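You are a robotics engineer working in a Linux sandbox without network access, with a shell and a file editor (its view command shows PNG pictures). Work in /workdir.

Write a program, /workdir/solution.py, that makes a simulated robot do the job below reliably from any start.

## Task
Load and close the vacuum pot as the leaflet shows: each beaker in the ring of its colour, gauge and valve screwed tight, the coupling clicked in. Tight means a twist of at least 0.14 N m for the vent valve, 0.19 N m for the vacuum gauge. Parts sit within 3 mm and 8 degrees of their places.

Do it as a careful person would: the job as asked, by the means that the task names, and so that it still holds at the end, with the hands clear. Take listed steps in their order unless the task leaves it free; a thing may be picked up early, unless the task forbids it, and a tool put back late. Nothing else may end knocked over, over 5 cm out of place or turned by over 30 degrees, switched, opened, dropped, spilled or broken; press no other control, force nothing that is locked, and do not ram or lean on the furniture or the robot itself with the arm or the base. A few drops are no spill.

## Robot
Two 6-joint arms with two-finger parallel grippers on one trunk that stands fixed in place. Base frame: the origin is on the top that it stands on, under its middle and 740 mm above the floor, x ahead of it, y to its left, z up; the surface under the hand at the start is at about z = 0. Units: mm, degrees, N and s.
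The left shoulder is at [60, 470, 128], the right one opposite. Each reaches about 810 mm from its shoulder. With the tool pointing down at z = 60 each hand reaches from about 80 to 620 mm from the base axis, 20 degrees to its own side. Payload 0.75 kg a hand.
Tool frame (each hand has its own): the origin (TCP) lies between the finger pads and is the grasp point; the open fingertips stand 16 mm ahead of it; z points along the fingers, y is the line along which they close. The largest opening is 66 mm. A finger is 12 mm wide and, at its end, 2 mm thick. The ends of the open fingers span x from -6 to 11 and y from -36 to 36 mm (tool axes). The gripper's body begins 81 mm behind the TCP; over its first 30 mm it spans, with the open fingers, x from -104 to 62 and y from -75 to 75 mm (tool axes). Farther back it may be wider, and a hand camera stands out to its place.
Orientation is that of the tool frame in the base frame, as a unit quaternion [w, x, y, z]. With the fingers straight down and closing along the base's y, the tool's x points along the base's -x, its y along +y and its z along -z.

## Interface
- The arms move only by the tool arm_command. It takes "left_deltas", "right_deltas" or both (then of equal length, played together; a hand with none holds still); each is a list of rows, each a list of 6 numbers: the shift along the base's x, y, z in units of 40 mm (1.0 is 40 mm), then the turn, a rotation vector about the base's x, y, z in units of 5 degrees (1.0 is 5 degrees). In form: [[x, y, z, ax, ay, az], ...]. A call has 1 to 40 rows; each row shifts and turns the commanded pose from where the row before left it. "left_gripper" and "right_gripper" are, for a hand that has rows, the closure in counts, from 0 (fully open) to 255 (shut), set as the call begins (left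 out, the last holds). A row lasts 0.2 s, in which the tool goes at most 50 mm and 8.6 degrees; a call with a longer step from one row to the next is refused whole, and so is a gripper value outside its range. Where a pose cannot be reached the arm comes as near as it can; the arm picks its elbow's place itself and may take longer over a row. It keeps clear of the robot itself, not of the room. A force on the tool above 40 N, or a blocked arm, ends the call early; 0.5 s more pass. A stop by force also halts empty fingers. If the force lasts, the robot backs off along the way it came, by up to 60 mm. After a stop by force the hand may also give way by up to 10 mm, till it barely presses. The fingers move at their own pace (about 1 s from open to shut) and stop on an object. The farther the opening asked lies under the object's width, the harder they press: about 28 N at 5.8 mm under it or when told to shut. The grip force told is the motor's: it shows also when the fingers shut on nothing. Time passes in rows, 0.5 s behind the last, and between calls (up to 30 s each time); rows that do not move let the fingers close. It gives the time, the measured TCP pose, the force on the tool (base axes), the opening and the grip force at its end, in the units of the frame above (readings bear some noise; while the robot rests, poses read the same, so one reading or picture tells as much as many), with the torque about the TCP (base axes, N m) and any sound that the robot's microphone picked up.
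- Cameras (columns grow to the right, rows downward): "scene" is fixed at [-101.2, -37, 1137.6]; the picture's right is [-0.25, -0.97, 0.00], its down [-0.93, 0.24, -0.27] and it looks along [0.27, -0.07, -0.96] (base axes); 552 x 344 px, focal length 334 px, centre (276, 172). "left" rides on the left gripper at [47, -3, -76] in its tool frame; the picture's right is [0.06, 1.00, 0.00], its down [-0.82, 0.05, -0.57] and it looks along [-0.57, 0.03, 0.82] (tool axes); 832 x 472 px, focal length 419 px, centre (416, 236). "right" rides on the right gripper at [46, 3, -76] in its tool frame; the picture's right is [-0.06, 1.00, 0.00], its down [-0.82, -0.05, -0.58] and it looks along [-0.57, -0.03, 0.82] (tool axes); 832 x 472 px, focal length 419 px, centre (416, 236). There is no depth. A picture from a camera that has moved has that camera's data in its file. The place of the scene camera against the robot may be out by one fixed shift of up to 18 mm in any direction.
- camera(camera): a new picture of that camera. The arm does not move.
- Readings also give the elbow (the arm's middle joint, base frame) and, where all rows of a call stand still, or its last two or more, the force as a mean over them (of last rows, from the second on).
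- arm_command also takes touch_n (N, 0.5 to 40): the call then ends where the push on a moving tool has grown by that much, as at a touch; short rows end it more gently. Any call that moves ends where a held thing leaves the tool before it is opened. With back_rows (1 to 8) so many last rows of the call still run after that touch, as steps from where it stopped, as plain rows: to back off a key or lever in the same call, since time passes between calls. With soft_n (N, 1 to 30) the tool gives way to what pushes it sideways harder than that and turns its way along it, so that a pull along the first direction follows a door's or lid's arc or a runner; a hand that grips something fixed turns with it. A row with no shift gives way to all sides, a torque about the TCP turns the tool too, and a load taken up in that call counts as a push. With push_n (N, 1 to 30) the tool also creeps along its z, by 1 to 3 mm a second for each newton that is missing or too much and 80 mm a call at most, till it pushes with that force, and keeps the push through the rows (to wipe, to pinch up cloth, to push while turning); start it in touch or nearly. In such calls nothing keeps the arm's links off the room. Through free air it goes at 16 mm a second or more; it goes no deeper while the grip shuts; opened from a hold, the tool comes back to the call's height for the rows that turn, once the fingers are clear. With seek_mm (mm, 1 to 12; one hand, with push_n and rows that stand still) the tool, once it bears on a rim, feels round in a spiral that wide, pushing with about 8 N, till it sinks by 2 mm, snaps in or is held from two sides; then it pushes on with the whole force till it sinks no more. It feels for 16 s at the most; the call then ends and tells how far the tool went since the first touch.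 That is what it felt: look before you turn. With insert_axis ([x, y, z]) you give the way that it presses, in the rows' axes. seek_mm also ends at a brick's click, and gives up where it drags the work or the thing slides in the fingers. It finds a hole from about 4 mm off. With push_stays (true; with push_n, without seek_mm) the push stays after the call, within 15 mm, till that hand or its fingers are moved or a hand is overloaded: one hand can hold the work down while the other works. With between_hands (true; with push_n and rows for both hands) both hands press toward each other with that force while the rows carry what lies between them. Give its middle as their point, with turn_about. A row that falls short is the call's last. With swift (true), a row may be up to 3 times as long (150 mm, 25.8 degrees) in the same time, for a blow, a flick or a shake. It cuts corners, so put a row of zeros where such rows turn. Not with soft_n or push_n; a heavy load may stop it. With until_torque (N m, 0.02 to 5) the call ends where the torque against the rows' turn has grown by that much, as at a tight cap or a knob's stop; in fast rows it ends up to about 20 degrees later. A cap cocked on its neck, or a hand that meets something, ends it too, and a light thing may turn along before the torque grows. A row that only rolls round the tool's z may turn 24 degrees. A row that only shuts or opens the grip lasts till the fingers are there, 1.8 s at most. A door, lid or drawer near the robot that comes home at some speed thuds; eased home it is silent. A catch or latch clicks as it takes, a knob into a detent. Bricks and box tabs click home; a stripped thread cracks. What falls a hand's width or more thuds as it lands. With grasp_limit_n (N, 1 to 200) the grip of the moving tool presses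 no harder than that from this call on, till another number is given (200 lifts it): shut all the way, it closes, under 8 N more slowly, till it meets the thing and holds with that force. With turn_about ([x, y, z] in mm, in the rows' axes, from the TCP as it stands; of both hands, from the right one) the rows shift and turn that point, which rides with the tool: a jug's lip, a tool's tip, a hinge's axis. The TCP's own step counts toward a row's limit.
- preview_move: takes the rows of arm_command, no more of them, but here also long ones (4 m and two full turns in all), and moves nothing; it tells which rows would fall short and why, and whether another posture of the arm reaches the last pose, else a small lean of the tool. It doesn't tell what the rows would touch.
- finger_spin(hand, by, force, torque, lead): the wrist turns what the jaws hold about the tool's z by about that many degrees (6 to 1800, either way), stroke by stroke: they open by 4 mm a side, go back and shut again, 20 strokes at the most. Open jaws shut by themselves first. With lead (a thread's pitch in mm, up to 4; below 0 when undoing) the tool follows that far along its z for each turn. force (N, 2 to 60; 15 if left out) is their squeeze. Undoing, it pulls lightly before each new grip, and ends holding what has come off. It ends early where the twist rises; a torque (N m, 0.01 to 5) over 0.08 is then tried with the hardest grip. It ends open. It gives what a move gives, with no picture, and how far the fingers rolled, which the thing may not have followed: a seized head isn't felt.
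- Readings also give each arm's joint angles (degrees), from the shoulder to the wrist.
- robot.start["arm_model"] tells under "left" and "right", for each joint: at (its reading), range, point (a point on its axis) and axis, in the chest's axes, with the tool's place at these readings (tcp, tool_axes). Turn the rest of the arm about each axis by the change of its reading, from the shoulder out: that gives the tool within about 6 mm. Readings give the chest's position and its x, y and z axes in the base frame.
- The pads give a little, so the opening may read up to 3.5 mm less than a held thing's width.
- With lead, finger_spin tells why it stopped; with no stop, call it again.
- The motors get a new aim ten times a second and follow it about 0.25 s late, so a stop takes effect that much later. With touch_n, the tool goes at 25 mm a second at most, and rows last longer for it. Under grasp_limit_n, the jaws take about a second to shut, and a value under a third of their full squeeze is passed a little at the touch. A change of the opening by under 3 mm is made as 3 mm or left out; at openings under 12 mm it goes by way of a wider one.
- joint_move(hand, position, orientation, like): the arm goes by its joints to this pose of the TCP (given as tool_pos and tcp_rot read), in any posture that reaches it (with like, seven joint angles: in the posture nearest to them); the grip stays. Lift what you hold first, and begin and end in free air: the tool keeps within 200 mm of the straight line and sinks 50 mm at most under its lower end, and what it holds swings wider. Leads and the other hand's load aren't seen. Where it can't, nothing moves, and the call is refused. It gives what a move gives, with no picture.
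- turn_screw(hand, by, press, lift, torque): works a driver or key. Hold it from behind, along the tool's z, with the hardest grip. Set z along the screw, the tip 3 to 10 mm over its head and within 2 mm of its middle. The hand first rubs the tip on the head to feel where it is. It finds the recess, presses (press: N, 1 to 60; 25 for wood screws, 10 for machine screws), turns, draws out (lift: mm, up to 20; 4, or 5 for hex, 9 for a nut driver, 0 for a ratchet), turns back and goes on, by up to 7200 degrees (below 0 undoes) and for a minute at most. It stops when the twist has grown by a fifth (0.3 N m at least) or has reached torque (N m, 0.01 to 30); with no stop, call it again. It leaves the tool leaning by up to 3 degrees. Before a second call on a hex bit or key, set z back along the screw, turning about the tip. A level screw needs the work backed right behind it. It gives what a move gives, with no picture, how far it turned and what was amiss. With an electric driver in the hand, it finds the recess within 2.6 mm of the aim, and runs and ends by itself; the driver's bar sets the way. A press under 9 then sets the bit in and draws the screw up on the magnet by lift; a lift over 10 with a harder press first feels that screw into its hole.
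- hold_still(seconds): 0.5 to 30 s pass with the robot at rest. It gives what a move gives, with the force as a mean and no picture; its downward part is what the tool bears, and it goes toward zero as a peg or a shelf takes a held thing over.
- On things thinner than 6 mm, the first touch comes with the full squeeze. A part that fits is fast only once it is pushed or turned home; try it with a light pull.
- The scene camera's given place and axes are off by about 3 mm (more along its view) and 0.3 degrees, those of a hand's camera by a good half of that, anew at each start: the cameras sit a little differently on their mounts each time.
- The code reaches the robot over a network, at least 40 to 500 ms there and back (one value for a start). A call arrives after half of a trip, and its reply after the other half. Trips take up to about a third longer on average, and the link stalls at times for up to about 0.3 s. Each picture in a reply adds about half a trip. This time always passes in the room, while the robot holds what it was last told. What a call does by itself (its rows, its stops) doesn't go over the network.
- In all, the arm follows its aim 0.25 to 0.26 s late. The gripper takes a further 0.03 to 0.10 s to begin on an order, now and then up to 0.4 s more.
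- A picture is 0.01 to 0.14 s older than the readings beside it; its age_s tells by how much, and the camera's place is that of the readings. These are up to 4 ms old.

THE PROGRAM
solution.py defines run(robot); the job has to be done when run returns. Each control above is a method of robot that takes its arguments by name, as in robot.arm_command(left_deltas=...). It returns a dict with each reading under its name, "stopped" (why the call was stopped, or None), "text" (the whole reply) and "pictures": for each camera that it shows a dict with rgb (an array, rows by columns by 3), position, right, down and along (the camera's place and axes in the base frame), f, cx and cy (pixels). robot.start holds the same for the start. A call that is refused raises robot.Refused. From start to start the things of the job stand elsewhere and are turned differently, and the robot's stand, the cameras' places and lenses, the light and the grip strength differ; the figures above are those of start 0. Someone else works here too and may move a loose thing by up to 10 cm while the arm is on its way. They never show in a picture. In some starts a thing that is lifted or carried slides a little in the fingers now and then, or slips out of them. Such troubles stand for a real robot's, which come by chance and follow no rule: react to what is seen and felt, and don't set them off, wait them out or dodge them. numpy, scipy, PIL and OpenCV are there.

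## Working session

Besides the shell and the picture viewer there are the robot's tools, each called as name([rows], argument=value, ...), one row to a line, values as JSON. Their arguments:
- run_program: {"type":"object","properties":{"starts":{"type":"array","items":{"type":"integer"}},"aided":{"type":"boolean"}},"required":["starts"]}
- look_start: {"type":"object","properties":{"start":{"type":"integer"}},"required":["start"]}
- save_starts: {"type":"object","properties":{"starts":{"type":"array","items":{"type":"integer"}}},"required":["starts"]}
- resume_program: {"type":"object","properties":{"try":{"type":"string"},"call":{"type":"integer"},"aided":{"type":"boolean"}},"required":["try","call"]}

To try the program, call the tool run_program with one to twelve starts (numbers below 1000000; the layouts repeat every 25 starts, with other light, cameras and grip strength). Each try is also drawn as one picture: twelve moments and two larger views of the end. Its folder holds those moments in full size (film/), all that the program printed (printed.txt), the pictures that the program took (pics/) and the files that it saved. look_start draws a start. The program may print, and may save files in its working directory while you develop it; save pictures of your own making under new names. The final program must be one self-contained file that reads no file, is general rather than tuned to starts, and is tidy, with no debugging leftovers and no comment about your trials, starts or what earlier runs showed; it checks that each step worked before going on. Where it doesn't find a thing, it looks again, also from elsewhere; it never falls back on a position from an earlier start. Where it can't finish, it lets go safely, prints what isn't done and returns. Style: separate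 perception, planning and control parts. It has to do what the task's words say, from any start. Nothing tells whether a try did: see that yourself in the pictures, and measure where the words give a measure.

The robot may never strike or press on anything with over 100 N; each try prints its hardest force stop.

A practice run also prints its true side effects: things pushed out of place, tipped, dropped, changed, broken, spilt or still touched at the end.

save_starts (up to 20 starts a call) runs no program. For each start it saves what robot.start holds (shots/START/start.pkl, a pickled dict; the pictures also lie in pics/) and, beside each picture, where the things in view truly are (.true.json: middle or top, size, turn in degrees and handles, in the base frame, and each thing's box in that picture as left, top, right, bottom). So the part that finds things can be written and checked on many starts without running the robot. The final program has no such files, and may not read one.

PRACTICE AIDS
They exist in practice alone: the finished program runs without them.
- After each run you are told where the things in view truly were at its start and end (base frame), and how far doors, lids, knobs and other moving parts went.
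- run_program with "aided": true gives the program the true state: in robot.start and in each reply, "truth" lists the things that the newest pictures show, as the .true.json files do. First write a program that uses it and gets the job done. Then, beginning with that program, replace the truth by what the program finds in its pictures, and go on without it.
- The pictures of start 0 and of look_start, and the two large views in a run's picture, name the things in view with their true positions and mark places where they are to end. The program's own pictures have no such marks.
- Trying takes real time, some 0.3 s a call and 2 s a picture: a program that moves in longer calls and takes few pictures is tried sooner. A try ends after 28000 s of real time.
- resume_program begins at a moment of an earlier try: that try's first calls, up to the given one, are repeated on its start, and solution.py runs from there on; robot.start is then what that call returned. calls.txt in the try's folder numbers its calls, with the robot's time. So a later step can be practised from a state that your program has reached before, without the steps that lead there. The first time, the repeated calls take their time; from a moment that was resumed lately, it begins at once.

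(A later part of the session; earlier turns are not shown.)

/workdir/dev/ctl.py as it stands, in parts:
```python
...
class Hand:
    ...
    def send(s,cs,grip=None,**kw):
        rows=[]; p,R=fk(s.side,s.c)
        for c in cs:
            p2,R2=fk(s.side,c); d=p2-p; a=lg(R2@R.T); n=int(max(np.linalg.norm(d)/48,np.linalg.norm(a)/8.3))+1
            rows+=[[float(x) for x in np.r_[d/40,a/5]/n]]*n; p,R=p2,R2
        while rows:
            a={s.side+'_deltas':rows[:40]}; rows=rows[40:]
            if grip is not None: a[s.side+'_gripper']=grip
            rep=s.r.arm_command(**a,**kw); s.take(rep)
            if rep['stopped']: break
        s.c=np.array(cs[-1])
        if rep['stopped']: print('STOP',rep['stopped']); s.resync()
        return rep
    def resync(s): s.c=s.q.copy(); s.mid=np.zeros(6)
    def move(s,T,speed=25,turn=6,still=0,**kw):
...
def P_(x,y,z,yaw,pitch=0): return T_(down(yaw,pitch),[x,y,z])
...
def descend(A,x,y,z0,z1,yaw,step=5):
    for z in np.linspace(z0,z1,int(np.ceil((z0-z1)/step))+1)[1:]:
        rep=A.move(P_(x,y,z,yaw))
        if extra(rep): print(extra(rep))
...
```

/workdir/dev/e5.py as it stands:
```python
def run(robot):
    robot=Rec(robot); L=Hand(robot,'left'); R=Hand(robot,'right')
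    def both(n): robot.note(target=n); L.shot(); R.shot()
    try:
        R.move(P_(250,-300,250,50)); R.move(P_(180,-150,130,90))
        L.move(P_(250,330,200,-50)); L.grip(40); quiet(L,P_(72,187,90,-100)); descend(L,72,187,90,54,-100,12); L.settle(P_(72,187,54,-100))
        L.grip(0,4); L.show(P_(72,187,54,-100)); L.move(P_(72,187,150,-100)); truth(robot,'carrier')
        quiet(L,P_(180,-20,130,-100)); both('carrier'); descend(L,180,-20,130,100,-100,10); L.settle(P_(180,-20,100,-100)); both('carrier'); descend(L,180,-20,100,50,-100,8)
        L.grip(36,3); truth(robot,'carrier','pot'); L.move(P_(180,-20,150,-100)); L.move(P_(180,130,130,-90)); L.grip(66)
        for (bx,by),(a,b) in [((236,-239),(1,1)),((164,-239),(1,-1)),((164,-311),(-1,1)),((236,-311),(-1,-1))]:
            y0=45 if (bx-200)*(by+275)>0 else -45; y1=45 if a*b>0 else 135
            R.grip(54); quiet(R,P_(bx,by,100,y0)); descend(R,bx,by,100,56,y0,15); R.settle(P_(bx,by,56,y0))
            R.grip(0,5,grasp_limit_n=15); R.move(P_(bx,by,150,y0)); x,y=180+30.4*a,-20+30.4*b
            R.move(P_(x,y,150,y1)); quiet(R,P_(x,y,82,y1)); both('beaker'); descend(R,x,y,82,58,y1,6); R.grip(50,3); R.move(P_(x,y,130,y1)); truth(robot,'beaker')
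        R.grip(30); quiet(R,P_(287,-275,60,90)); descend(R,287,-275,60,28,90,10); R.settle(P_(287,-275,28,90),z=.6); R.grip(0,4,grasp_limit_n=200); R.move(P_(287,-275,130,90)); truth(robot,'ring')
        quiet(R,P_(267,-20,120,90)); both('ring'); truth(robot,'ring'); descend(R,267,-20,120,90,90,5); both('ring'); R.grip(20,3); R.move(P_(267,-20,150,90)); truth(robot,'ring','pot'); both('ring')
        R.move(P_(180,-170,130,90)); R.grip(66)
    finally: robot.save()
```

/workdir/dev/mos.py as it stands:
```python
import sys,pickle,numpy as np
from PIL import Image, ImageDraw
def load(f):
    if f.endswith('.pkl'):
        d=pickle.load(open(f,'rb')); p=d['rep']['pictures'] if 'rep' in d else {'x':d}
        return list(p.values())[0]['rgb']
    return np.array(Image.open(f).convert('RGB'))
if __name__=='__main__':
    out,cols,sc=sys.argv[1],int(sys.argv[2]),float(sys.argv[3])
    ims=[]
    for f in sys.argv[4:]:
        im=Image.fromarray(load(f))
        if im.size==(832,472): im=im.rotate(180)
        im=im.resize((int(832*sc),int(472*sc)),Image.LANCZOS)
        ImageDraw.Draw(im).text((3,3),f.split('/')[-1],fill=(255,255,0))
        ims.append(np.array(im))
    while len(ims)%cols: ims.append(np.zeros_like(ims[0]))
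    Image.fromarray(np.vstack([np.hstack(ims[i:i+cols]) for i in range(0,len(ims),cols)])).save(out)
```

```bash
cd /workdir; cat > dev/pp.sh <<'EOF'
#!/bin/bash
sed 's/dq \[[^]]*\]//; s/  */ /g; s/\[ /[/g' ${1:-$(ls -d /workdir/runs/* | tail -1)}/printed.txt
EOF
chmod +x dev/pp.sh; dev/pp.sh | grep -v "beaker board\|leaflet" | awk 'NR<62 || /TRUE/ || /287|267/' | cut -c1-120
```

```text
r [250. -300. 250.] e [-0.1 -0.7 -1.5 0.1 0.2 -0.4] f [0.5 -1.5 4. ] w 66.0 0.1 3.4
r [180. -150. 130.] e [-0.8 -2.3 -3.4 -0.8 0.5 0.2] f [-1.9 -10.2 -0.9] w 66.0 0.1 6.7
l [250. 330. 200.] e [0.6 0.4 2.5 -0.2 -0. -0.1] f [7. -4.8 3.7] w 66.0 0.1 10.3
grip 40 -> 40.0 0.0 11.7
3 l [72. 187. 90.] e [0.4 -0.3 0.9 -0. -0.2 -0.1] f [1.7 -11.3 -1.2] w 40.0 0.0 18.4
l [72. 187. 78.] e [0.4 0.6 1. -0.4 -0.2 -0.1] f [-0.5 -0.7 5. ] w 40.0 0.0 19.4
l [72. 187. 66.] e [0.5 -0.1 0.3 0.1 0.1 0.2] f [-0.4 -0.9 5.7] w 40.0 0.2 20.4
l [72. 187. 54.] e [0.2 -0.7 -0.5 0.2 0.1 0.1] f [1.3 -0.4 4.9] w 40.0 0.1 21.3
l [72. 187. 54.] e [-0. 0.2 -2.1 0.2 -0.1 -0.1] f [1.1 -11. -1.9] w 40.0 0.1 22.3
l [72. 187. 54.] e [-0.7 0.7 -0. 0.1 0.2 -0.2] f [-1.7 -1.6 -7.7] w 40.0 0.1 23.3
l [72. 187. 54.] e [0.2 -0.6 0.7 -0.3 -0.1 -0.1] f [-0.5 3.8 2.2] w 40.0 0.2 24.2
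grip 0 -> 15.0 33.1 26.2
l [72. 187. 54.] e [1.1 -1.1 0.6 -0.4 -0.2 -0.1] f [-0.6 0.4 5. ] w 15.0 33.1 26.2
l [72. 187. 150.] e [-0.1 -0.7 -2.5 0. -0.1 -0.1] f [1.6 -2.2 -8. ] w 15.0 33.8 28.1
 TRUE beaker carrier [72.0, 187.0, 130.0] [151.0, 151.0, 58.0] -90.0 0 [100.0, 160.0] 
STOP stopped in row 15 (left hand): the force on the tool passed its limit at 43 N (the readings are from after the stop
STOP stopped in row 2 (left hand): the force on the tool passed its limit at 40 N (the readings are from after the stop)
STOP stopped in row 1 (left hand): the force on the tool passed its limit at 40 N (the readings are from after the stop)
7 l [180. -20. 130.] e [-1.4 -0.9 -0.6 -0. 0.3 -0.1] f [-8.2 6.4 -14.8] w 15.0 32.6 41.0
l [180. -20. 120.] e [1.1 -3.7 7. -1.4 -0.3 -0. ] f [-2.1 -20.6 5.9] w 15.0 33.2 42.6
['stops so far: 3, the hardest at 43 N']
l [180. -20. 110.] e [1.9 0.4 7.8 -0.7 -0.3 0.4] f [-1.8 -9.8 7.1] w 15.0 33.0 44.0
['stops so far: 3, the hardest at 43 N']
l [180. -20. 100.] e [1.8 1.2 14.6 -0.6 -0.3 0.4] f [-4.2 -9.2 8.2] w 15.0 33.2 45.0
['stops so far: 3, the hardest at 43 N']
l [180. -20. 100.] e [1.8 1.1 14.2 -0.6 -0.3 0.4] f [-5.3 -6.3 5.8] w 15.0 32.8 45.9
l [180. -20. 100.] e [1.8 1.2 14.1 -0.6 -0.3 0.4] f [-4.9 -5.4 4. ] w 15.0 32.5 46.9
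l [180. -20. 100.] e [1.5 1.1 14. -0.6 -0.3 0.4] f [-5.4 -6. 4.7] w 15.0 33.0 47.8
l [180. -20. 100.] e [1.4 1.1 13.8 -0.6 -0.3 0.4] f [-5.5 -5.1 5.2] w 15.0 33.1 48.7
l [180. -20. 100.] e [1.7 3.7 4.1 -0.4 -0. 0.5] f [-5.2 -6.1 5.2] w 15.0 33.5 49.7
l [180. -20. 100.] e [1.8 3.6 0.9 -0.2 0. 0.8] f [-5.5 -0.4 3. ] w 15.0 33.0 50.6
l [180. -20. 100.] e [1.8 3.6 0.7 -0.1 0. 0.9] f [-4.7 0.4 2.8] w 15.0 33.1 51.6
l [180. -20. 100.] e [1.8 3.6 0.5 -0.1 0. 1. ] f [-6. 0.5 3.3] w 15.0 32.7 52.5
l [180. -20. 92.9] e [1.8 3.4 7.4 -0.2 0.1 1. ] f [-4.2 0.2 2.8] w 15.0 33.5 54.2
['stops so far: 3, the hardest at 43 N']
l [180. -20. 85.7] e [-0.6 4.2 1.2 -0.2 0. 0.7] f [-2.3 -9.7 11.6] w 15.5 32.7 55.1
['stops so far: 3, the hardest at 43 N']
l [180. -20. 78.6] e [-1.9 3.2 4.2 -0.1 0.1 0.3] f [-9.7 13.8 10.8] w 16.2 33.1 56.1
['stops so far: 3, the hardest at 43 N']
l [180. -20. 71.4] e [-2.7 0.2 9.3 -0.7 0.1 0.2] f [-10.3 6.4 18.7] w 16.7 32.9 57.1
['the left wrist leant on something, up to 8 N', 'stops so far: 3, the hardest at 43 N']
l [180. -20. 64.3] e [-5.7 -0.6 6. -1.3 -0. -0.6] f [-10.1 -6.8 28.1] w 19.7 33.1 58.0
['the left wrist leant on something, up to 5 N', 'stops so far: 3, the hardest at 43 N']
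l [180. -20. 57.1] e [-5.4 -1.2 12.6 -1.5 -0. -0.6] f [-18.2 21.1 27.9] w 19.7 33.0 59.0
['stops so far: 3, the hardest at 43 N']
STOP stopped in row 2 (left hand): the force on the tool passed its limit at 40 N (the readings are from after the stop)
l [180. -20. 50.] e [-2.4 -1.9 14.2 -1.9 -0.9 -0.9] f [-0.1 0.8 4.2] w 17.3 33.4 60.2
['stops so far: 4, the hardest at 43 N', 'stopped in row 2 (left hand): the force on the tool passed its limit at 40 N (
grip 36 -> 36.4 0.1 61.8
 TRUE vacuum pot [180.0, -20.0, 37.0] [186.0, 186.0, 74.0] -90.0 0 [0.0, 74.0] 
 TRUE beaker carrier [177.0, -20.0, 56.0] [151.0, 151.0, 58.0] -88.0 15 [5.0, 107.0] 
STOP stopped in row 6 (left hand): the force on the tool passed its limit at 40 N (the readings are from after the stop)
l [180. -20. 150.] e [-2.1 6.3 -28.2 4.1 1. -0.4] f [2.5 -12.3 3. ] w 36.4 0.2 64.3
l [180. 130. 130.] e [-1.5 0.7 4.1 0.2 -0. -0.4] f [3.2 -12.5 0.1] w 36.4 0.0 66.8
grip 66 -> 66.0 0.0 68.2
grip 54 -> 54.1 0.1 69.3
7 r [236. -239. 100.] e [0.1 0.2 0.2 0.1 -0.2 -0.1] f [-3.6 -5.8 0.7] w 54.1 0.1 79.4
r [236. -239. 85.3] e [-0.3 -0.3 1.1 -0. -0. -0.1] f [0.8 1.6 5.4] w 54.1 0.0 80.4
['stops so far: 5, the hardest at 43 N']
r [236. -239. 70.7] e [-1.3 -1.3 -0.3 -0.2 0.1 -0.1] f [0.8 1.5 5.9] w 54.1 0.0 81.3
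['stops so far: 5, the hardest at 43 N']
 TRUE beaker carrier [176.0, -21.0, 56.0] [151.0, 151.0, 58.0] -87.0 15 [8.0, 104.0] 
 TRUE red resin beaker [236.0, -311.0, 34.0] [36.0, 38.0, 52.0] -90.0 0 [8.0, 60.0] 
 TRUE red resin beaker [198.0, -28.0, 68.0] [36.0, 38.0, 52.0] -97.0 60 [39.0, 98.0] 
 TRUE grey resin beaker [164.0, -239.0, 34.0] [36.0, 38.0, 52.0] -90.0 0 [8.0, 60.0] 
 TRUE white resin beaker [164.0, -311.0, 34.0] [36.0, 38.0, 52.0] -90.0 0 [8.0, 60.0] 
 TRUE beaker carrier [176.0, -19.0, 56.0] [151.0, 151.0, 58.0] -73.0 15 [3.0, 109.0] 
 TRUE red resin beaker [206.0, -194.0, 34.0] [36.0, 38.0, 52.0] -82.0 0 [8.0, 60.0] 
 TRUE red resin beaker [194.0, -35.0, 65.0] [36.0, 38.0, 52.0] -7.0 95 [41.0, 89.0] 
 TRUE grey resin beaker [170.0, -197.0, 36.0] [36.0, 38.0, 52.0] -82.0 9 [7.0, 65.0] 
 TRUE white resin beaker [143.0, -220.0, 34.0] [36.0, 38.0, 52.0] -63.0 0 [8.0, 60.0] 
 TRUE beaker carrier [177.0, -17.0, 55.0] [151.0, 151.0, 58.0] -92.0 15 [5.0, 106.0] 
 TRUE red resin beaker [186.0, -41.0, 63.0] [36.0, 38.0, 52.0] -32.0 97 [37.0, 90.0] 
 TRUE grey resin beaker [170.0, -197.0, 36.0] [36.0, 38.0, 52.0] -82.0 9 [7.0, 65.0] 
 TRUE white resin beaker [143.0, -220.0, 34.0] [36.0, 38.0, 52.0] -63.0 0 [8.0, 60.0] 
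 TRUE beaker carrier [162.0, -167.0, 37.0] [151.0, 151.0, 58.0] -100.0 0 [8.0, 66.0] 
 TRUE red resin beaker [167.0, -301.0, 34.0] [36.0, 38.0, 52.0] -93.0 0 [8.0, 60.0] 
 TRUE red resin beaker [153.0, -213.0, 36.0] [36.0, 38.0, 52.0] 132.0 102 [7.0, 65.0] 
 TRUE grey resin beaker [131.0, -295.0, 34.0] [36.0, 38.0, 52.0] -94.0 0 [8.0, 60.0] 
 TRUE white resin beaker [97.0, -311.0, 34.0] [36.0, 38.0, 52.0] -78.0 0 [8.0, 60.0] 
7 r [287. -275. 60.] e [-6.4 21.8 15.5 4.3 -0.8 -1.1] f [1.3 0.7 2.2] w 30.3 0.4 300.8
r [287. -275. 52.] e [-6.2 21.8 23.1 4.3 -0.8 -1.2] f [2.9 1.6 6. ] w 30.4 1.2 302.2
r [287. -275. 44.] e [-6.3 21.9 31. 4.5 -1.1 -1.3] f [3. 1.2 5.2] w 30.4 0.7 303.6
r [287. -275. 36.] e [-6.1 22. 38.9 4.6 -1.4 -1.2] f [2.1 2.6 5.8] w 30.3 0.2 304.9
r [287. -275. 28.] e [-5.8 22.3 46.9 4.8 -1.8 -1.2] f [-4.9 -1.9 0.3] w 30.3 0.1 306.2
r [287. -275. 28.] e [-5.6 22.5 46.7 5. -2.1 -1.2] f [1.9 2.7 5.7] w 30.1 0.1 307.6
r [287. -275. 28.] e [-5.3 22.5 46.7 5.3 -2.1 -1. ] f [-0.3 0.4 5.8] w 30.3 0.2 309.0
r [287. -275. 28.] e [-5.1 22.7 46.6 5.5 -2.1 -1.1] f [2.2 2.4 5.9] w 30.3 0.4 310.6
r [287. -275. 28.] e [-4.8 23.2 46.5 5.6 -2.3 -1.1] f [2.2 2.3 5.3] w 30.4 0.4 312.1
r [287. -275. 28.] e [-4.7 23.3 46.5 5.7 -2.4 -1.1] f [2.2 1.6 5. ] w 30.3 0.3 313.8
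r [287. -275. 28.] e [-4.8 24.9 32.8 4.9 -1.5 -1.4] f [4.3 4.9 -8.7] w 31.5 4.3 315.2
r [287. -275. 28.] e [-4.3 18.5 23.8 4.2 -1.3 -1.9] f [-8.9 23.1 21.6] w 32.3 11.4 317.2
r [287. -275. 28.] e [-4.3 17.7 18.2 3.9 -1. -2.6] f [0.6 1.7 -4.8] w 30.9 6.6 318.4
r [287. -275. 130.] e [-4.7 2.4 -11.5 -0.7 2.4 -1. ] f [-0.3 8.4 -23.9] w 16.3 28.7 322.4
 TRUE sealing ring [131.0, -406.0, 14.0] [184.0, 184.0, 12.0] -120.0 0 [8.0, 20.0] 
7 r [267. -20. 120.] e [7.7 -3.1 4.7 0.3 -0.9 -0.5] f [4.5 -15.8 5.6] w 14.5 32.4 334.9
 TRUE sealing ring [131.0, -406.0, 14.0] [184.0, 184.0, 12.0] -120.0 0 [8.0, 20.0] 
r [267. -20. 115.] e [9.4 -2.3 7.9 0.5 -1.1 -0.6] f [17.3 -0.6 18.9] w 14.5 32.9 336.9
r [267. -20. 110.] e [14.5 -2.9 9.1 1. -1.5 0.4] f [1.5 -3.6 -2.2] w 14.1 32.9 338.2
r [267. -20. 105.] e [18. -4.9 11.5 1. -2.2 0. ] f [14.3 -0.7 14.8] w 14.1 32.8 339.4
r [267. -20. 100.] e [18.1 -6. 16.2 1. -2.3 -0.8] f [23.6 -3.4 25.6] w 14.3 33.7 340.7
r [267. -20. 95.] e [20.6 -7.9 19.1 0.7 -2.4 0.7] f [2.9 -1.2 -1.9] w 14.3 32.9 341.8
r [267. -20. 90.] e [27.1 -10.6 18.5 0.8 -3.4 -0.5] f [20.3 -3.1 19. ] w 15.6 33.0 342.9
r [267. -20. 150.] e [-29.1 10.2 -26.6 -2.2 3.7 0.3] f [-3.3 -13.9 -16.1] w 21.4 11.3 347.4
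 TRUE vacuum pot [176.0, -45.0, 62.0] [186.0, 186.0, 74.0] -69.0 19 [-12.0, 136.0] 
 TRUE sealing ring [131.0, -406.0, 14.0] [184.0, 184.0, 12.0] -120.0 0 [8.0, 20.0] 
```

```bash
cd /workdir; ls runs/008_start12/pics | head -20; python3 dev/mos.py pics/v.png 2 0.8 $(ls runs/008_start12/pics/*.png | sed -n '4,7p') runs/008_start12/film/0[12]*
```

```text
000_left.json
000_left.png
000_right.json
000_right.png
000_scene.json
000_scene.png
021_scene.json
021_scene.png
033_left.json
033_left.png
034_right.json
034_right.png
048_left.json
048_left.png
049_right.json
049_right.png
060_scene.json
060_scene.png
094_left.json
094_left.png
```

View /workdir/pics/v.png

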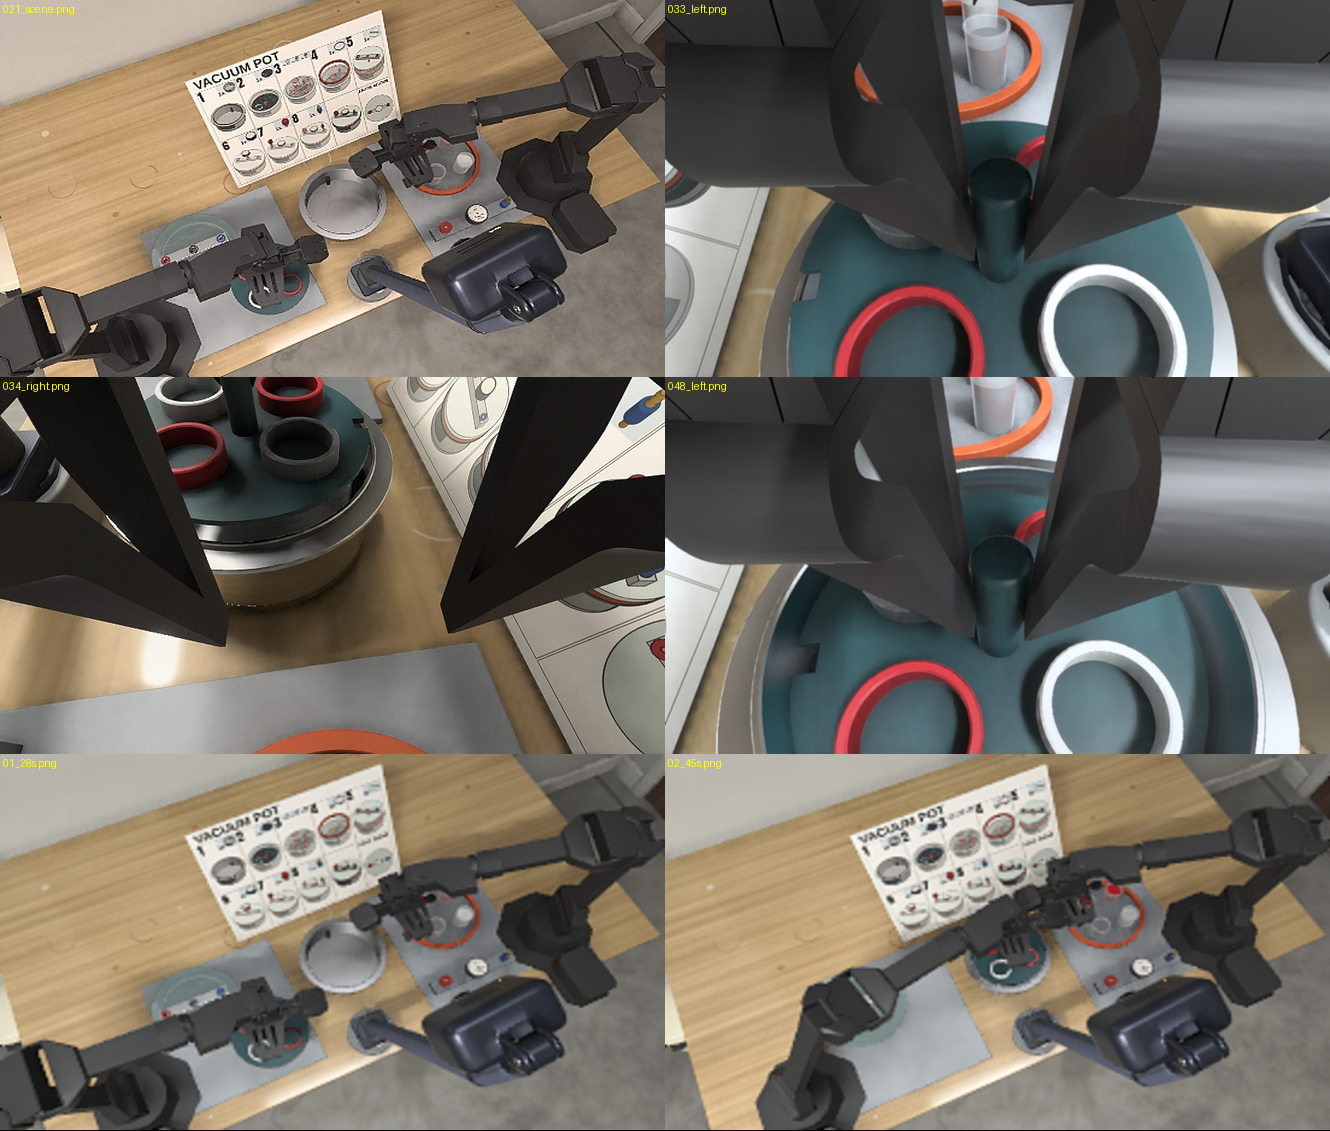

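```bash
cd /workdir
python3 - <<'EOF'
s=open('/workdir/dev/ctl.py').read()
s=s.replace("if rep['stopped']: print('STOP',rep['stopped']); s.resync()","""if rep['stopped']:
            print('STOP',rep['stopped']); s.resync()
            if not kw: raise RuntimeError('stop')""")
open('/workdir/dev/ctl.py','w').write(s)
s=open('/workdir/dev/e5.py').read()
s=s.replace("R.move(P_(180,-150,130,90))","R.move(P_(165,-230,125,86,30))").replace("L.move(P_(180,130,130,-90))","L.move(P_(150,190,125,-82,30))").replace("R.move(P_(180,-170,130,90))","R.move(P_(165,-230,125,86,30))")
s=s.replace("descend(L,180,-20,100,50,-100,8)","descend(L,180,-20,100,54,-100,8)")
open('/workdir/dev/e5.py','w').write(s)
EOF
cat dev/base.py dev/ctl.py dev/e5.py > solution.py
```

```text
(no output)
```

run_program(starts=[12], aided=true)

```text
start 12: the program crashed; ended at 285 s after 192 calls; force stops 0; side effects: vp gauge is still touched; picture: runs/009_start12/film.png
truly, at the start (base frame, mm): vacuum pot middle [180.0, -20.0, 37.0], turned -90.0 degrees; beaker carrier middle [72.0, 187.0, 37.0], turned -90.0 degrees; red resin beaker middle [236.0, -311.0, 34.0], turned -90.0 degrees; red resin beaker middle [236.0, -239.0, 34.0], turned -90.0 degrees; grey resin beaker middle [164.0, -239.0, 34.0], turned -90.0 degrees; white resin beaker middle [164.0, -311.0, 34.0], turned -90.0 degrees; sealing ring middle [200.0, -275.0, 14.0], turned -90.0 degrees; acrylic lid middle [210.0, 305.0, 30.0], turned -90.0 degrees; vacuum gauge middle [35.0, -265.0, 36.0], turned -90.0 degrees; vent valve middle [35.0, -190.0, 36.0], turned -90.0 degrees; hose coupling middle [35.0, -340.0, 37.0], turned -90.0 degrees; beaker board middle [150.0, -275.0, 13.0], turned -90.0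 degrees; vacuum lid board middle [150.0, 255.0, 4.0], turned -90.0 degrees
truly, at the end (base frame, mm): vacuum pot middle [108.0, 74.0, 37.0], turned -142.0 degrees; beaker carrier middle [108.0, 74.0, 37.0], turned -142.0 degrees; red resin beaker middle [223.0, -285.0, 34.0], turned -70.0 degrees; red resin beaker middle [150.0, 69.0, 38.0], turned -141.0 degrees; grey resin beaker middle [103.0, 31.0, 38.0], turned 39.0 degrees; white resin beaker middle [113.0, 116.0, 38.0], turned -52.0 degrees; sealing ring middle [181.0, -235.0, 14.0], turned -81.0 degrees; acrylic lid middle [216.0, 349.0, 30.0], turned -92.0 degrees; vacuum gauge middle [37.0, -264.0, 37.0], turned -87.0 degrees; vent valve middle [39.0, -188.0, 36.0], turned -90.0 degrees; hose coupling middle [38.0, -338.0, 37.0], turned -90.0 degrees; beaker board middle [153.0, -274.0, 13.0], turned -90.0 degrees; vacuum lid board middle [156.0, 303.0, 4.0], turned -92.0 degrees; vacuum pot leaflet middle [430.0, -40.0, 133.0], turned -89.0 degrees
.2 -8.8 -0.1] w 0.0 10.5 252.6
r [149.6 -50.4  70. ] e [  89.6 -239.4  160.8   25.7  -99.7 -125.7] dq [  -2.97  -10.52   14.69  -50.59   56.7  -208.07] f [1.4 3.  3.1] w 0.0 10.2 255.3
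r [149.6 -50.4  64. ] e [  -4.9 -252.2   84.3   55.1  -90.   -56.4] dq [  41.69   -5.29   53.54  -57.38   43.7  -200.75] f [-2.9  7.4 -8.7] w 0.0 10.3 261.0
r [149.6 -50.4  58. ] e [  -7.2 -254.4   89.3   57.   -89.9  -56.6] dq [  42.66   -4.98   53.44  -56.7    44.9  -198.37] f [-1.   3.9  2.9] w 0.0 10.5 262.4
grip 50 -> 50.3 0.1 265.2
r [149.6 -50.4 130. ] e [   5.5 -251.3   18.3   50.5  -84.8  -58.8] dq [  39.48   -7.26   60.92  -58.74   28.75 -206.68] f [-3.3  3.3 -6.4] w 50.3 0.0 267.7
  TRUE beaker carrier [108.0, 74.0, 37.0] [151.0, 151.0, 58.0] -142.0 0 [8.0, 66.0] 
  TRUE red resin beaker [220.0, -285.0, 34.0] [36.0, 38.0, 52.0] -70.0 0 [8.0, 60.0] 
  TRUE red resin beaker [150.0, 69.0, 38.0] [36.0, 38.0, 52.0] -141.0 0 [12.0, 64.0] 
  TRUE grey resin beaker [103.0, 31.0, 38.0] [36.0, 38.0, 52.0] 39.0 0 [12.0, 64.0] 
  TRUE white resin beaker [113.0, 116.0, 38.0] [36.0, 38.0, 52.0] -52.0 0 [12.0, 64.0] 
  TRUE beaker board [150.0, -274.0, 13.0] [260.0, 320.0, 25.0] -90.0 0 [0.0, 25.0] 
grip 30 -> 30.4 0.1 269.8
STOP stopped in row 3 (right hand): the arm was blocked (hand on something outside); the commanded pose is now the measured one
Traceback (most recent call last):
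  File "solution.py", line 158, in run
    R.grip(30); quiet(R,P_(287,-275,60,90)); descend(R,287,-275,60,28,90,10); R.settle(P_(287,-275,28,90),z=.6); R.grip(0,4,grasp_limit_n=200); R.move(P_(287,-275,130,90)); truth(robot,'ring')
                ~~~~~^^^^^^^^^^^^^^^^^^^^^^
  File "solution.py", line 143, in quiet
    A.verbose=False; n=A.goto(T,**kw); A.verbose=True; print(n,end=' '); A.show(T)
                       ~~~~~~^^^^^^^^
  File "solution.py", line 128, in goto
    def goto(s,T,**kw): s.move(T); return s.settle(T,**kw)
                                          ~~~~~~~~^^^^^^^^
  File "solution.py", line 126, in settle
    s.move(T,**kw)
    ~~~~~~^^^^^^^^
  File "solution.py", line 113, in move
    rep=s.send(cs+[cs[-1]]*still,**kw)
  File "solution.py", line 103, in send
    if not kw: raise RuntimeError('stop')
               ^^^^^^^^^^^^^^^^^^^^^^^^^^
RuntimeError: stop
```

```bash
cd /workdir; dev/pp.sh | grep -v "beaker board\|leaflet" | awk '(NR>12 && NR<50) || (/TRUE/ && !/-311.0, 34|-239.0, 34/) || /grip|STOP/ || /287|267/' | cut -c1-110 | uniq
```

```text
grip 40 -> 40.0 0.1 11.4
grip 0 -> 15.0 33.3 23.1
 TRUE beaker carrier [72.0, 186.0, 131.0] [151.0, 151.0, 58.0] -90.0 0 [102.0, 161.0] 
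3 l [180. -20. 130.] e [-0.3 -0.1 -1. 0.2 -0.1 -0. ] f [1. -0.3 -6.9] w 15.0 32.5 32.0
l [180. -20. 120.] e [-1.2 -0.7 -0.6 -0.3 0.1 -0. ] f [1.5 -10.7 2.4] w 15.0 33.0 33.6
l [180. -20. 110.] e [0.5 -0.5 5.3 -0.4 -0. 0. ] f [0.5 -7. 4.2] w 15.0 33.5 34.6
l [180. -20. 100.] e [0.5 0.3 4.1 -0.4 -0. 0.1] f [0.6 -0.8 4.3] w 15.0 33.0 35.5
l [180. -20. 100.] e [-0.1 0.7 -1.6 0.1 0.1 0.1] f [-2.6 13.7 -1.7] w 15.0 32.4 36.5
l [180. -20. 100.] e [-0.5 -0.1 -0.2 0.1 -0.3 -0. ] f [-1.9 17.4 -3.7] w 15.0 32.3 37.4
l [180. -20. 92.3] e [-1.1 -0.7 2.1 -0.2 0. -0. ] f [0.1 -1.6 4.8] w 15.0 32.6 39.1
l [180. -20. 84.7] e [1.7 1.3 -1.8 0.1 -0. -0.1] f [-2.9 8.9 -1. ] w 15.0 33.0 40.3
l [180. -20. 77.] e [0.5 -0.5 0.9 -0. -0.1 0. ] f [1.3 -1.4 3.5] w 15.0 32.6 41.2
l [180. -20. 69.3] e [-0.9 -0.2 -0.5 0.1 -0. 0. ] f [-0.5 2.7 3. ] w 15.0 32.7 42.1
l [180. -20. 61.7] e [-1. -0.5 1.1 0.2 0.1 0.1] f [-0.4 -1.1 3.1] w 15.0 32.8 43.1
l [180. -20. 54.] e [1. 0.2 -1.2 -0.3 0. 0.1] f [0.7 -2.2 3.6] w 15.0 32.9 44.1
grip 36 -> 36.0 0.1 45.6
 TRUE vacuum pot [180.0, -20.0, 37.0] [186.0, 186.0, 74.0] -90.0 0 [0.0, 74.0] 
 TRUE beaker carrier [181.0, -21.0, 37.0] [151.0, 151.0, 58.0] -90.0 0 [8.0, 66.0] 
l [180. -20. 150.] e [0.6 -0.8 -8.3 0.7 0.2 -0.1] f [1.1 -1.5 -6.2] w 36.0 0.0 47.9
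l [150. 190. 125.] e [-1.2 -1.7 11.1 -1. -0.6 -0.5] f [1.7 -9.8 1.8] w 36.0 0.0 51.2
grip 66 -> 66.0 0.0 52.6
grip 54 -> 54.1 0.0 53.8
6 r [236. -239. 100.] e [0.2 -0.4 0.5 0. -0.1 0.1] f [1. 3. -3.3] w 54.1 0.1 62.8
r [236. -239. 85.3] e [1.1 0.8 3.6 0.4 -0.3 -0. ] f [0.4 0.3 5.8] w 54.1 0.1 63.7
r [236. -239. 70.7] e [-1.2 0.4 -2. -0.2 0.1 -0.1] f [1.7 0.6 6.1] w 54.1 0.0 64.8
r [236. -239. 56.] e [-0.2 0.8 1.5 -0. -0.1 0.1] f [0. 1.8 5. ] w 54.1 0.1 65.8
r [236. -239. 56.] e [-0.4 -0.3 -1.3 -0. -0. 0.1] f [0.6 1.7 5.1] w 54.1 0.0 66.8
grip 0 -> 34.7 13.3 69.6
r [236. -239. 150.] e [1.7 -0. -1.3 0.2 0.4 -0.2] f [-0.1 0.4 -8.5] w 34.7 12.8 71.5
r [210.4 10.4 150. ] e [0.4 -1. -5.9 -0.3 -0.1 -0.1] f [-5.1 -18.8 -6.1] w 34.7 13.9 75.5
7 r [210.4 10.4 82. ] e [0.1 -0.7 -0.9 -0.3 0. -0.1] f [0.7 2.3 -3.9] w 34.7 12.7 84.7
r [210.4 10.4 76. ] e [-0.3 1. 3.6 0.4 0. 0.3] f [1.6 5.3 4. ] w 34.7 12.7 86.4
r [210.4 10.4 70. ] e [-0.6 -0. 3.1 0.3 0.1 0.3] f [1.7 3.3 4.4] w 34.7 13.1 87.4
r [210.4 10.4 64. ] e [0.9 -0.6 -0.5 -0. -0.3 -0.2] f [1.8 1.7 5.2] w 34.7 12.7 88.4
r [210.4 10.4 58. ] e [0.2 0.2 0.5 -0.2 -0.1 0.1] f [-0.2 -2.4 6.2] w 34.7 13.3 89.4
grip 50 -> 49.6 0.0 91.3
r [210.4 10.4 130. ] e [0.6 0.8 -8.8 -0.6 0.1 0. ] f [-0.5 -0.9 -6.1] w 49.6 0.1 93.1
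 TRUE beaker carrier [181.0, -21.0, 37.0] [151.0, 151.0, 58.0] -90.0 0 [8.0, 66.0] 
 TRUE red resin beaker [236.0, -311.0, 34.0] [36.0, 38.0, 52.0] -90.0 0 [8.0, 60.0] 
 TRUE red resin beaker [211.0, 11.0, 38.0] [36.0, 38.0, 52.0] -89.0 0 [12.0, 64.0] 
grip 54 -> 53.6 0.0 94.4
grip 0 -> 35.5 13.1 115.6
grip 50 -> 50.0 0.1 136.7
 TRUE beaker carrier [181.0, -21.0, 37.0] [151.0, 151.0, 58.0] -90.0 0 [8.0, 66.0] 
 TRUE red resin beaker [211.0, 11.0, 38.0] [36.0, 38.0, 52.0] -89.0 0 [12.0, 64.0] 
 TRUE grey resin beaker [212.0, -51.0, 38.0] [36.0, 38.0, 52.0] 92.0 0 [12.0, 64.0] 
grip 54 -> 53.9 0.0 140.8
grip 0 -> 34.9 13.3 158.4
grip 50 -> 49.8 0.0 180.7
 TRUE beaker carrier [180.0, -20.0, 37.0] [151.0, 151.0, 58.0] -90.0 0 [8.0, 66.0] 
 TRUE red resin beaker [210.0, 11.0, 38.0] [36.0, 38.0, 52.0] -89.0 0 [12.0, 64.0] 
 TRUE grey resin beaker [211.0, -51.0, 38.0] [36.0, 38.0, 52.0] 92.0 0 [12.0, 64.0] 
 TRUE white resin beaker [149.0, 11.0, 38.0] [36.0, 38.0, 52.0] 0.0 0 [12.0, 64.0] 
grip 54 -> 53.7 0.1 184.7
grip 0 -> 0.0 10.6 220.2
7 r [149.6 -50.4 82. ] e [-8.3 -67.8 267.1 98.2 -41.5 -78.7] f [5.1 -8.4 -2.2] w 0.0 10.3 246.5
grip 50 -> 50.3 0.1 265.2
r [149.6 -50.4 130. ] e [5.5 -251.3 18.3 50.5 -84.8 -58.8] f [-3.3 3.3 -6.4] w 50.3 0.0 267.7
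 TRUE beaker carrier [108.0, 74.0, 37.0] [151.0, 151.0, 58.0] -142.0 0 [8.0, 66.0] 
 TRUE red resin beaker [220.0, -285.0, 34.0] [36.0, 38.0, 52.0] -70.0 0 [8.0, 60.0] 
 TRUE red resin beaker [150.0, 69.0, 38.0] [36.0, 38.0, 52.0] -141.0 0 [12.0, 64.0] 
 TRUE grey resin beaker [103.0, 31.0, 38.0] [36.0, 38.0, 52.0] 39.0 0 [12.0, 64.0] 
 TRUE white resin beaker [113.0, 116.0, 38.0] [36.0, 38.0, 52.0] -52.0 0 [12.0, 64.0] 
grip 30 -> 30.4 0.1 269.8
STOP stopped in row 3 (right hand): the arm was blocked (hand on something outside); the commanded pose is now
 R.grip(30); quiet(R,P_(287,-275,60,90)); descend(R,287,-275,60,28,90,10); R.settle(P_(287,-275,28,90),z=.6); 
```

```bash
cd /workdir; grep -n -A9 "^grip 54 -> 53.7" runs/009_start12/printed.txt | sed 's/  */ /g' | cut -c1-200; python3 -c "
import pickle
log=pickle.load(open('runs/009_start12/log.pkl','rb'))
for n,k,r in log:
    if 'clock' in r and 183<r['clock']<200: print(r['clock'],r['right_joint angles'],[l for l in r['text'].split('\n') if not l.startswith(('left','right','chest','clock'))])
"
```

```text
103:grip 54 -> 53.7 0.1 184.7
104-7 r [ 236. -311. 100.] e [-61.3 134.9 3.9 1.2 -6.9 -64.2] dq [ 30.93 13.83 -14.89 -7.23 1.52 -261.73] f [ 0.5 -2.3 1.9] w 53.7 0.1 202.0
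105-r [ 236. -311. 85.3] e [-64. 135.3 18.1 1. -6.4 -64.2] dq [ 31.14 12.33 -16.63 -6.74 4.87 -261.72] f [1.6 1.7 4.6] w 53.7 0.0 203.2
106-r [ 236. -311. 70.7] e [-70.3 139.7 29.2 1.6 -5.4 -63.6] dq [ 31.94 10.8 -17.84 -5.91 6.86 -261.83] f [2. 2.3 5.4] w 53.7 0.1 204.6
107-r [ 236. -311. 56.] e [-73.9 143.4 37.2 3.3 -4.9 -62.6] dq [ 32.73 8.85 -17.89 -6.07 7.21 -261.72] f [2.9 3.4 4.9] w 53.7 0.0 205.9
108-r [ 236. -311. 56.] e [-73.8 162.2 32.4 6.5 -5. -60.5] dq [ 34.15 10.68 -18.85 -7.34 3.5 -261.52] f [ 0.5 -5.1 2.3] w 53.7 0.2 207.3
109-r [ 236. -311. 56.] e [-66.1 176.9 28.9 7.5 -5.8 -59.6] dq [ 34.13 13.4 -21.31 -8.65 2.55 -261.59] f [-3.9 -9.8 0.1] w 53.7 0.0 208.5
110-r [ 236. -311. 56.] e [-63.1 178. 28. 7.9 -6.9 -58.3] dq [ 34.29 13.7 -21.37 -9.92 2.16 -262.01] f [-1.5 -8.5 -0.3] w 53.7 0.1 209.9
111-r [ 236. -311. 56.] e [-62.8 178.5 28.4 8.3 -7.6 -57.7] dq [ 34.67 13.69 -21.36 -10.84 2.08 -261.8 ] f [ 0.2 -3.2 1.3] w 53.7 0.1 211.0
112-r [ 236. -311. 56.] e [-63.3 177.7 27.7 8.1 -7.6 -57.6] dq [ 34.72 13.69 -21.2 -10.83 2.1 -261.79] f [1.9 4.4 1.8] w 53.7 0.1 212.2
184.7 [78.5, 27.8, 0.0, 70.7, 1.5, 83.4, -55.6] []
190.7 [64.1, -2.1, 0.0, 114.4, -0.2, 69.3, -174.9] []
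191.7 [64.1, -2.3, 0.0, 114.7, -0.2, 69.3, -175.0] []
192.8 [64.2, -2.5, 0.0, 115.0, -0.7, 69.0, -175.2] []
194.4 [65.7, -3.2, 0.0, 116.3, -1.4, 68.3, -175.3] []
195.9 [67.7, -3.5, 0.0, 117.3, -2.8, 67.3, -175.3] []
197.2 [69.3, -3.5, 0.0, 117.6, -3.9, 66.9, -175.3] []
198.6 [70.2, -3.6, 0.0, 118.0, -5.1, 66.4, -175.5] []
199.7 [70.7, -3.5, 0.0, 118.0, -5.6, 66.4, -175.4] []
```

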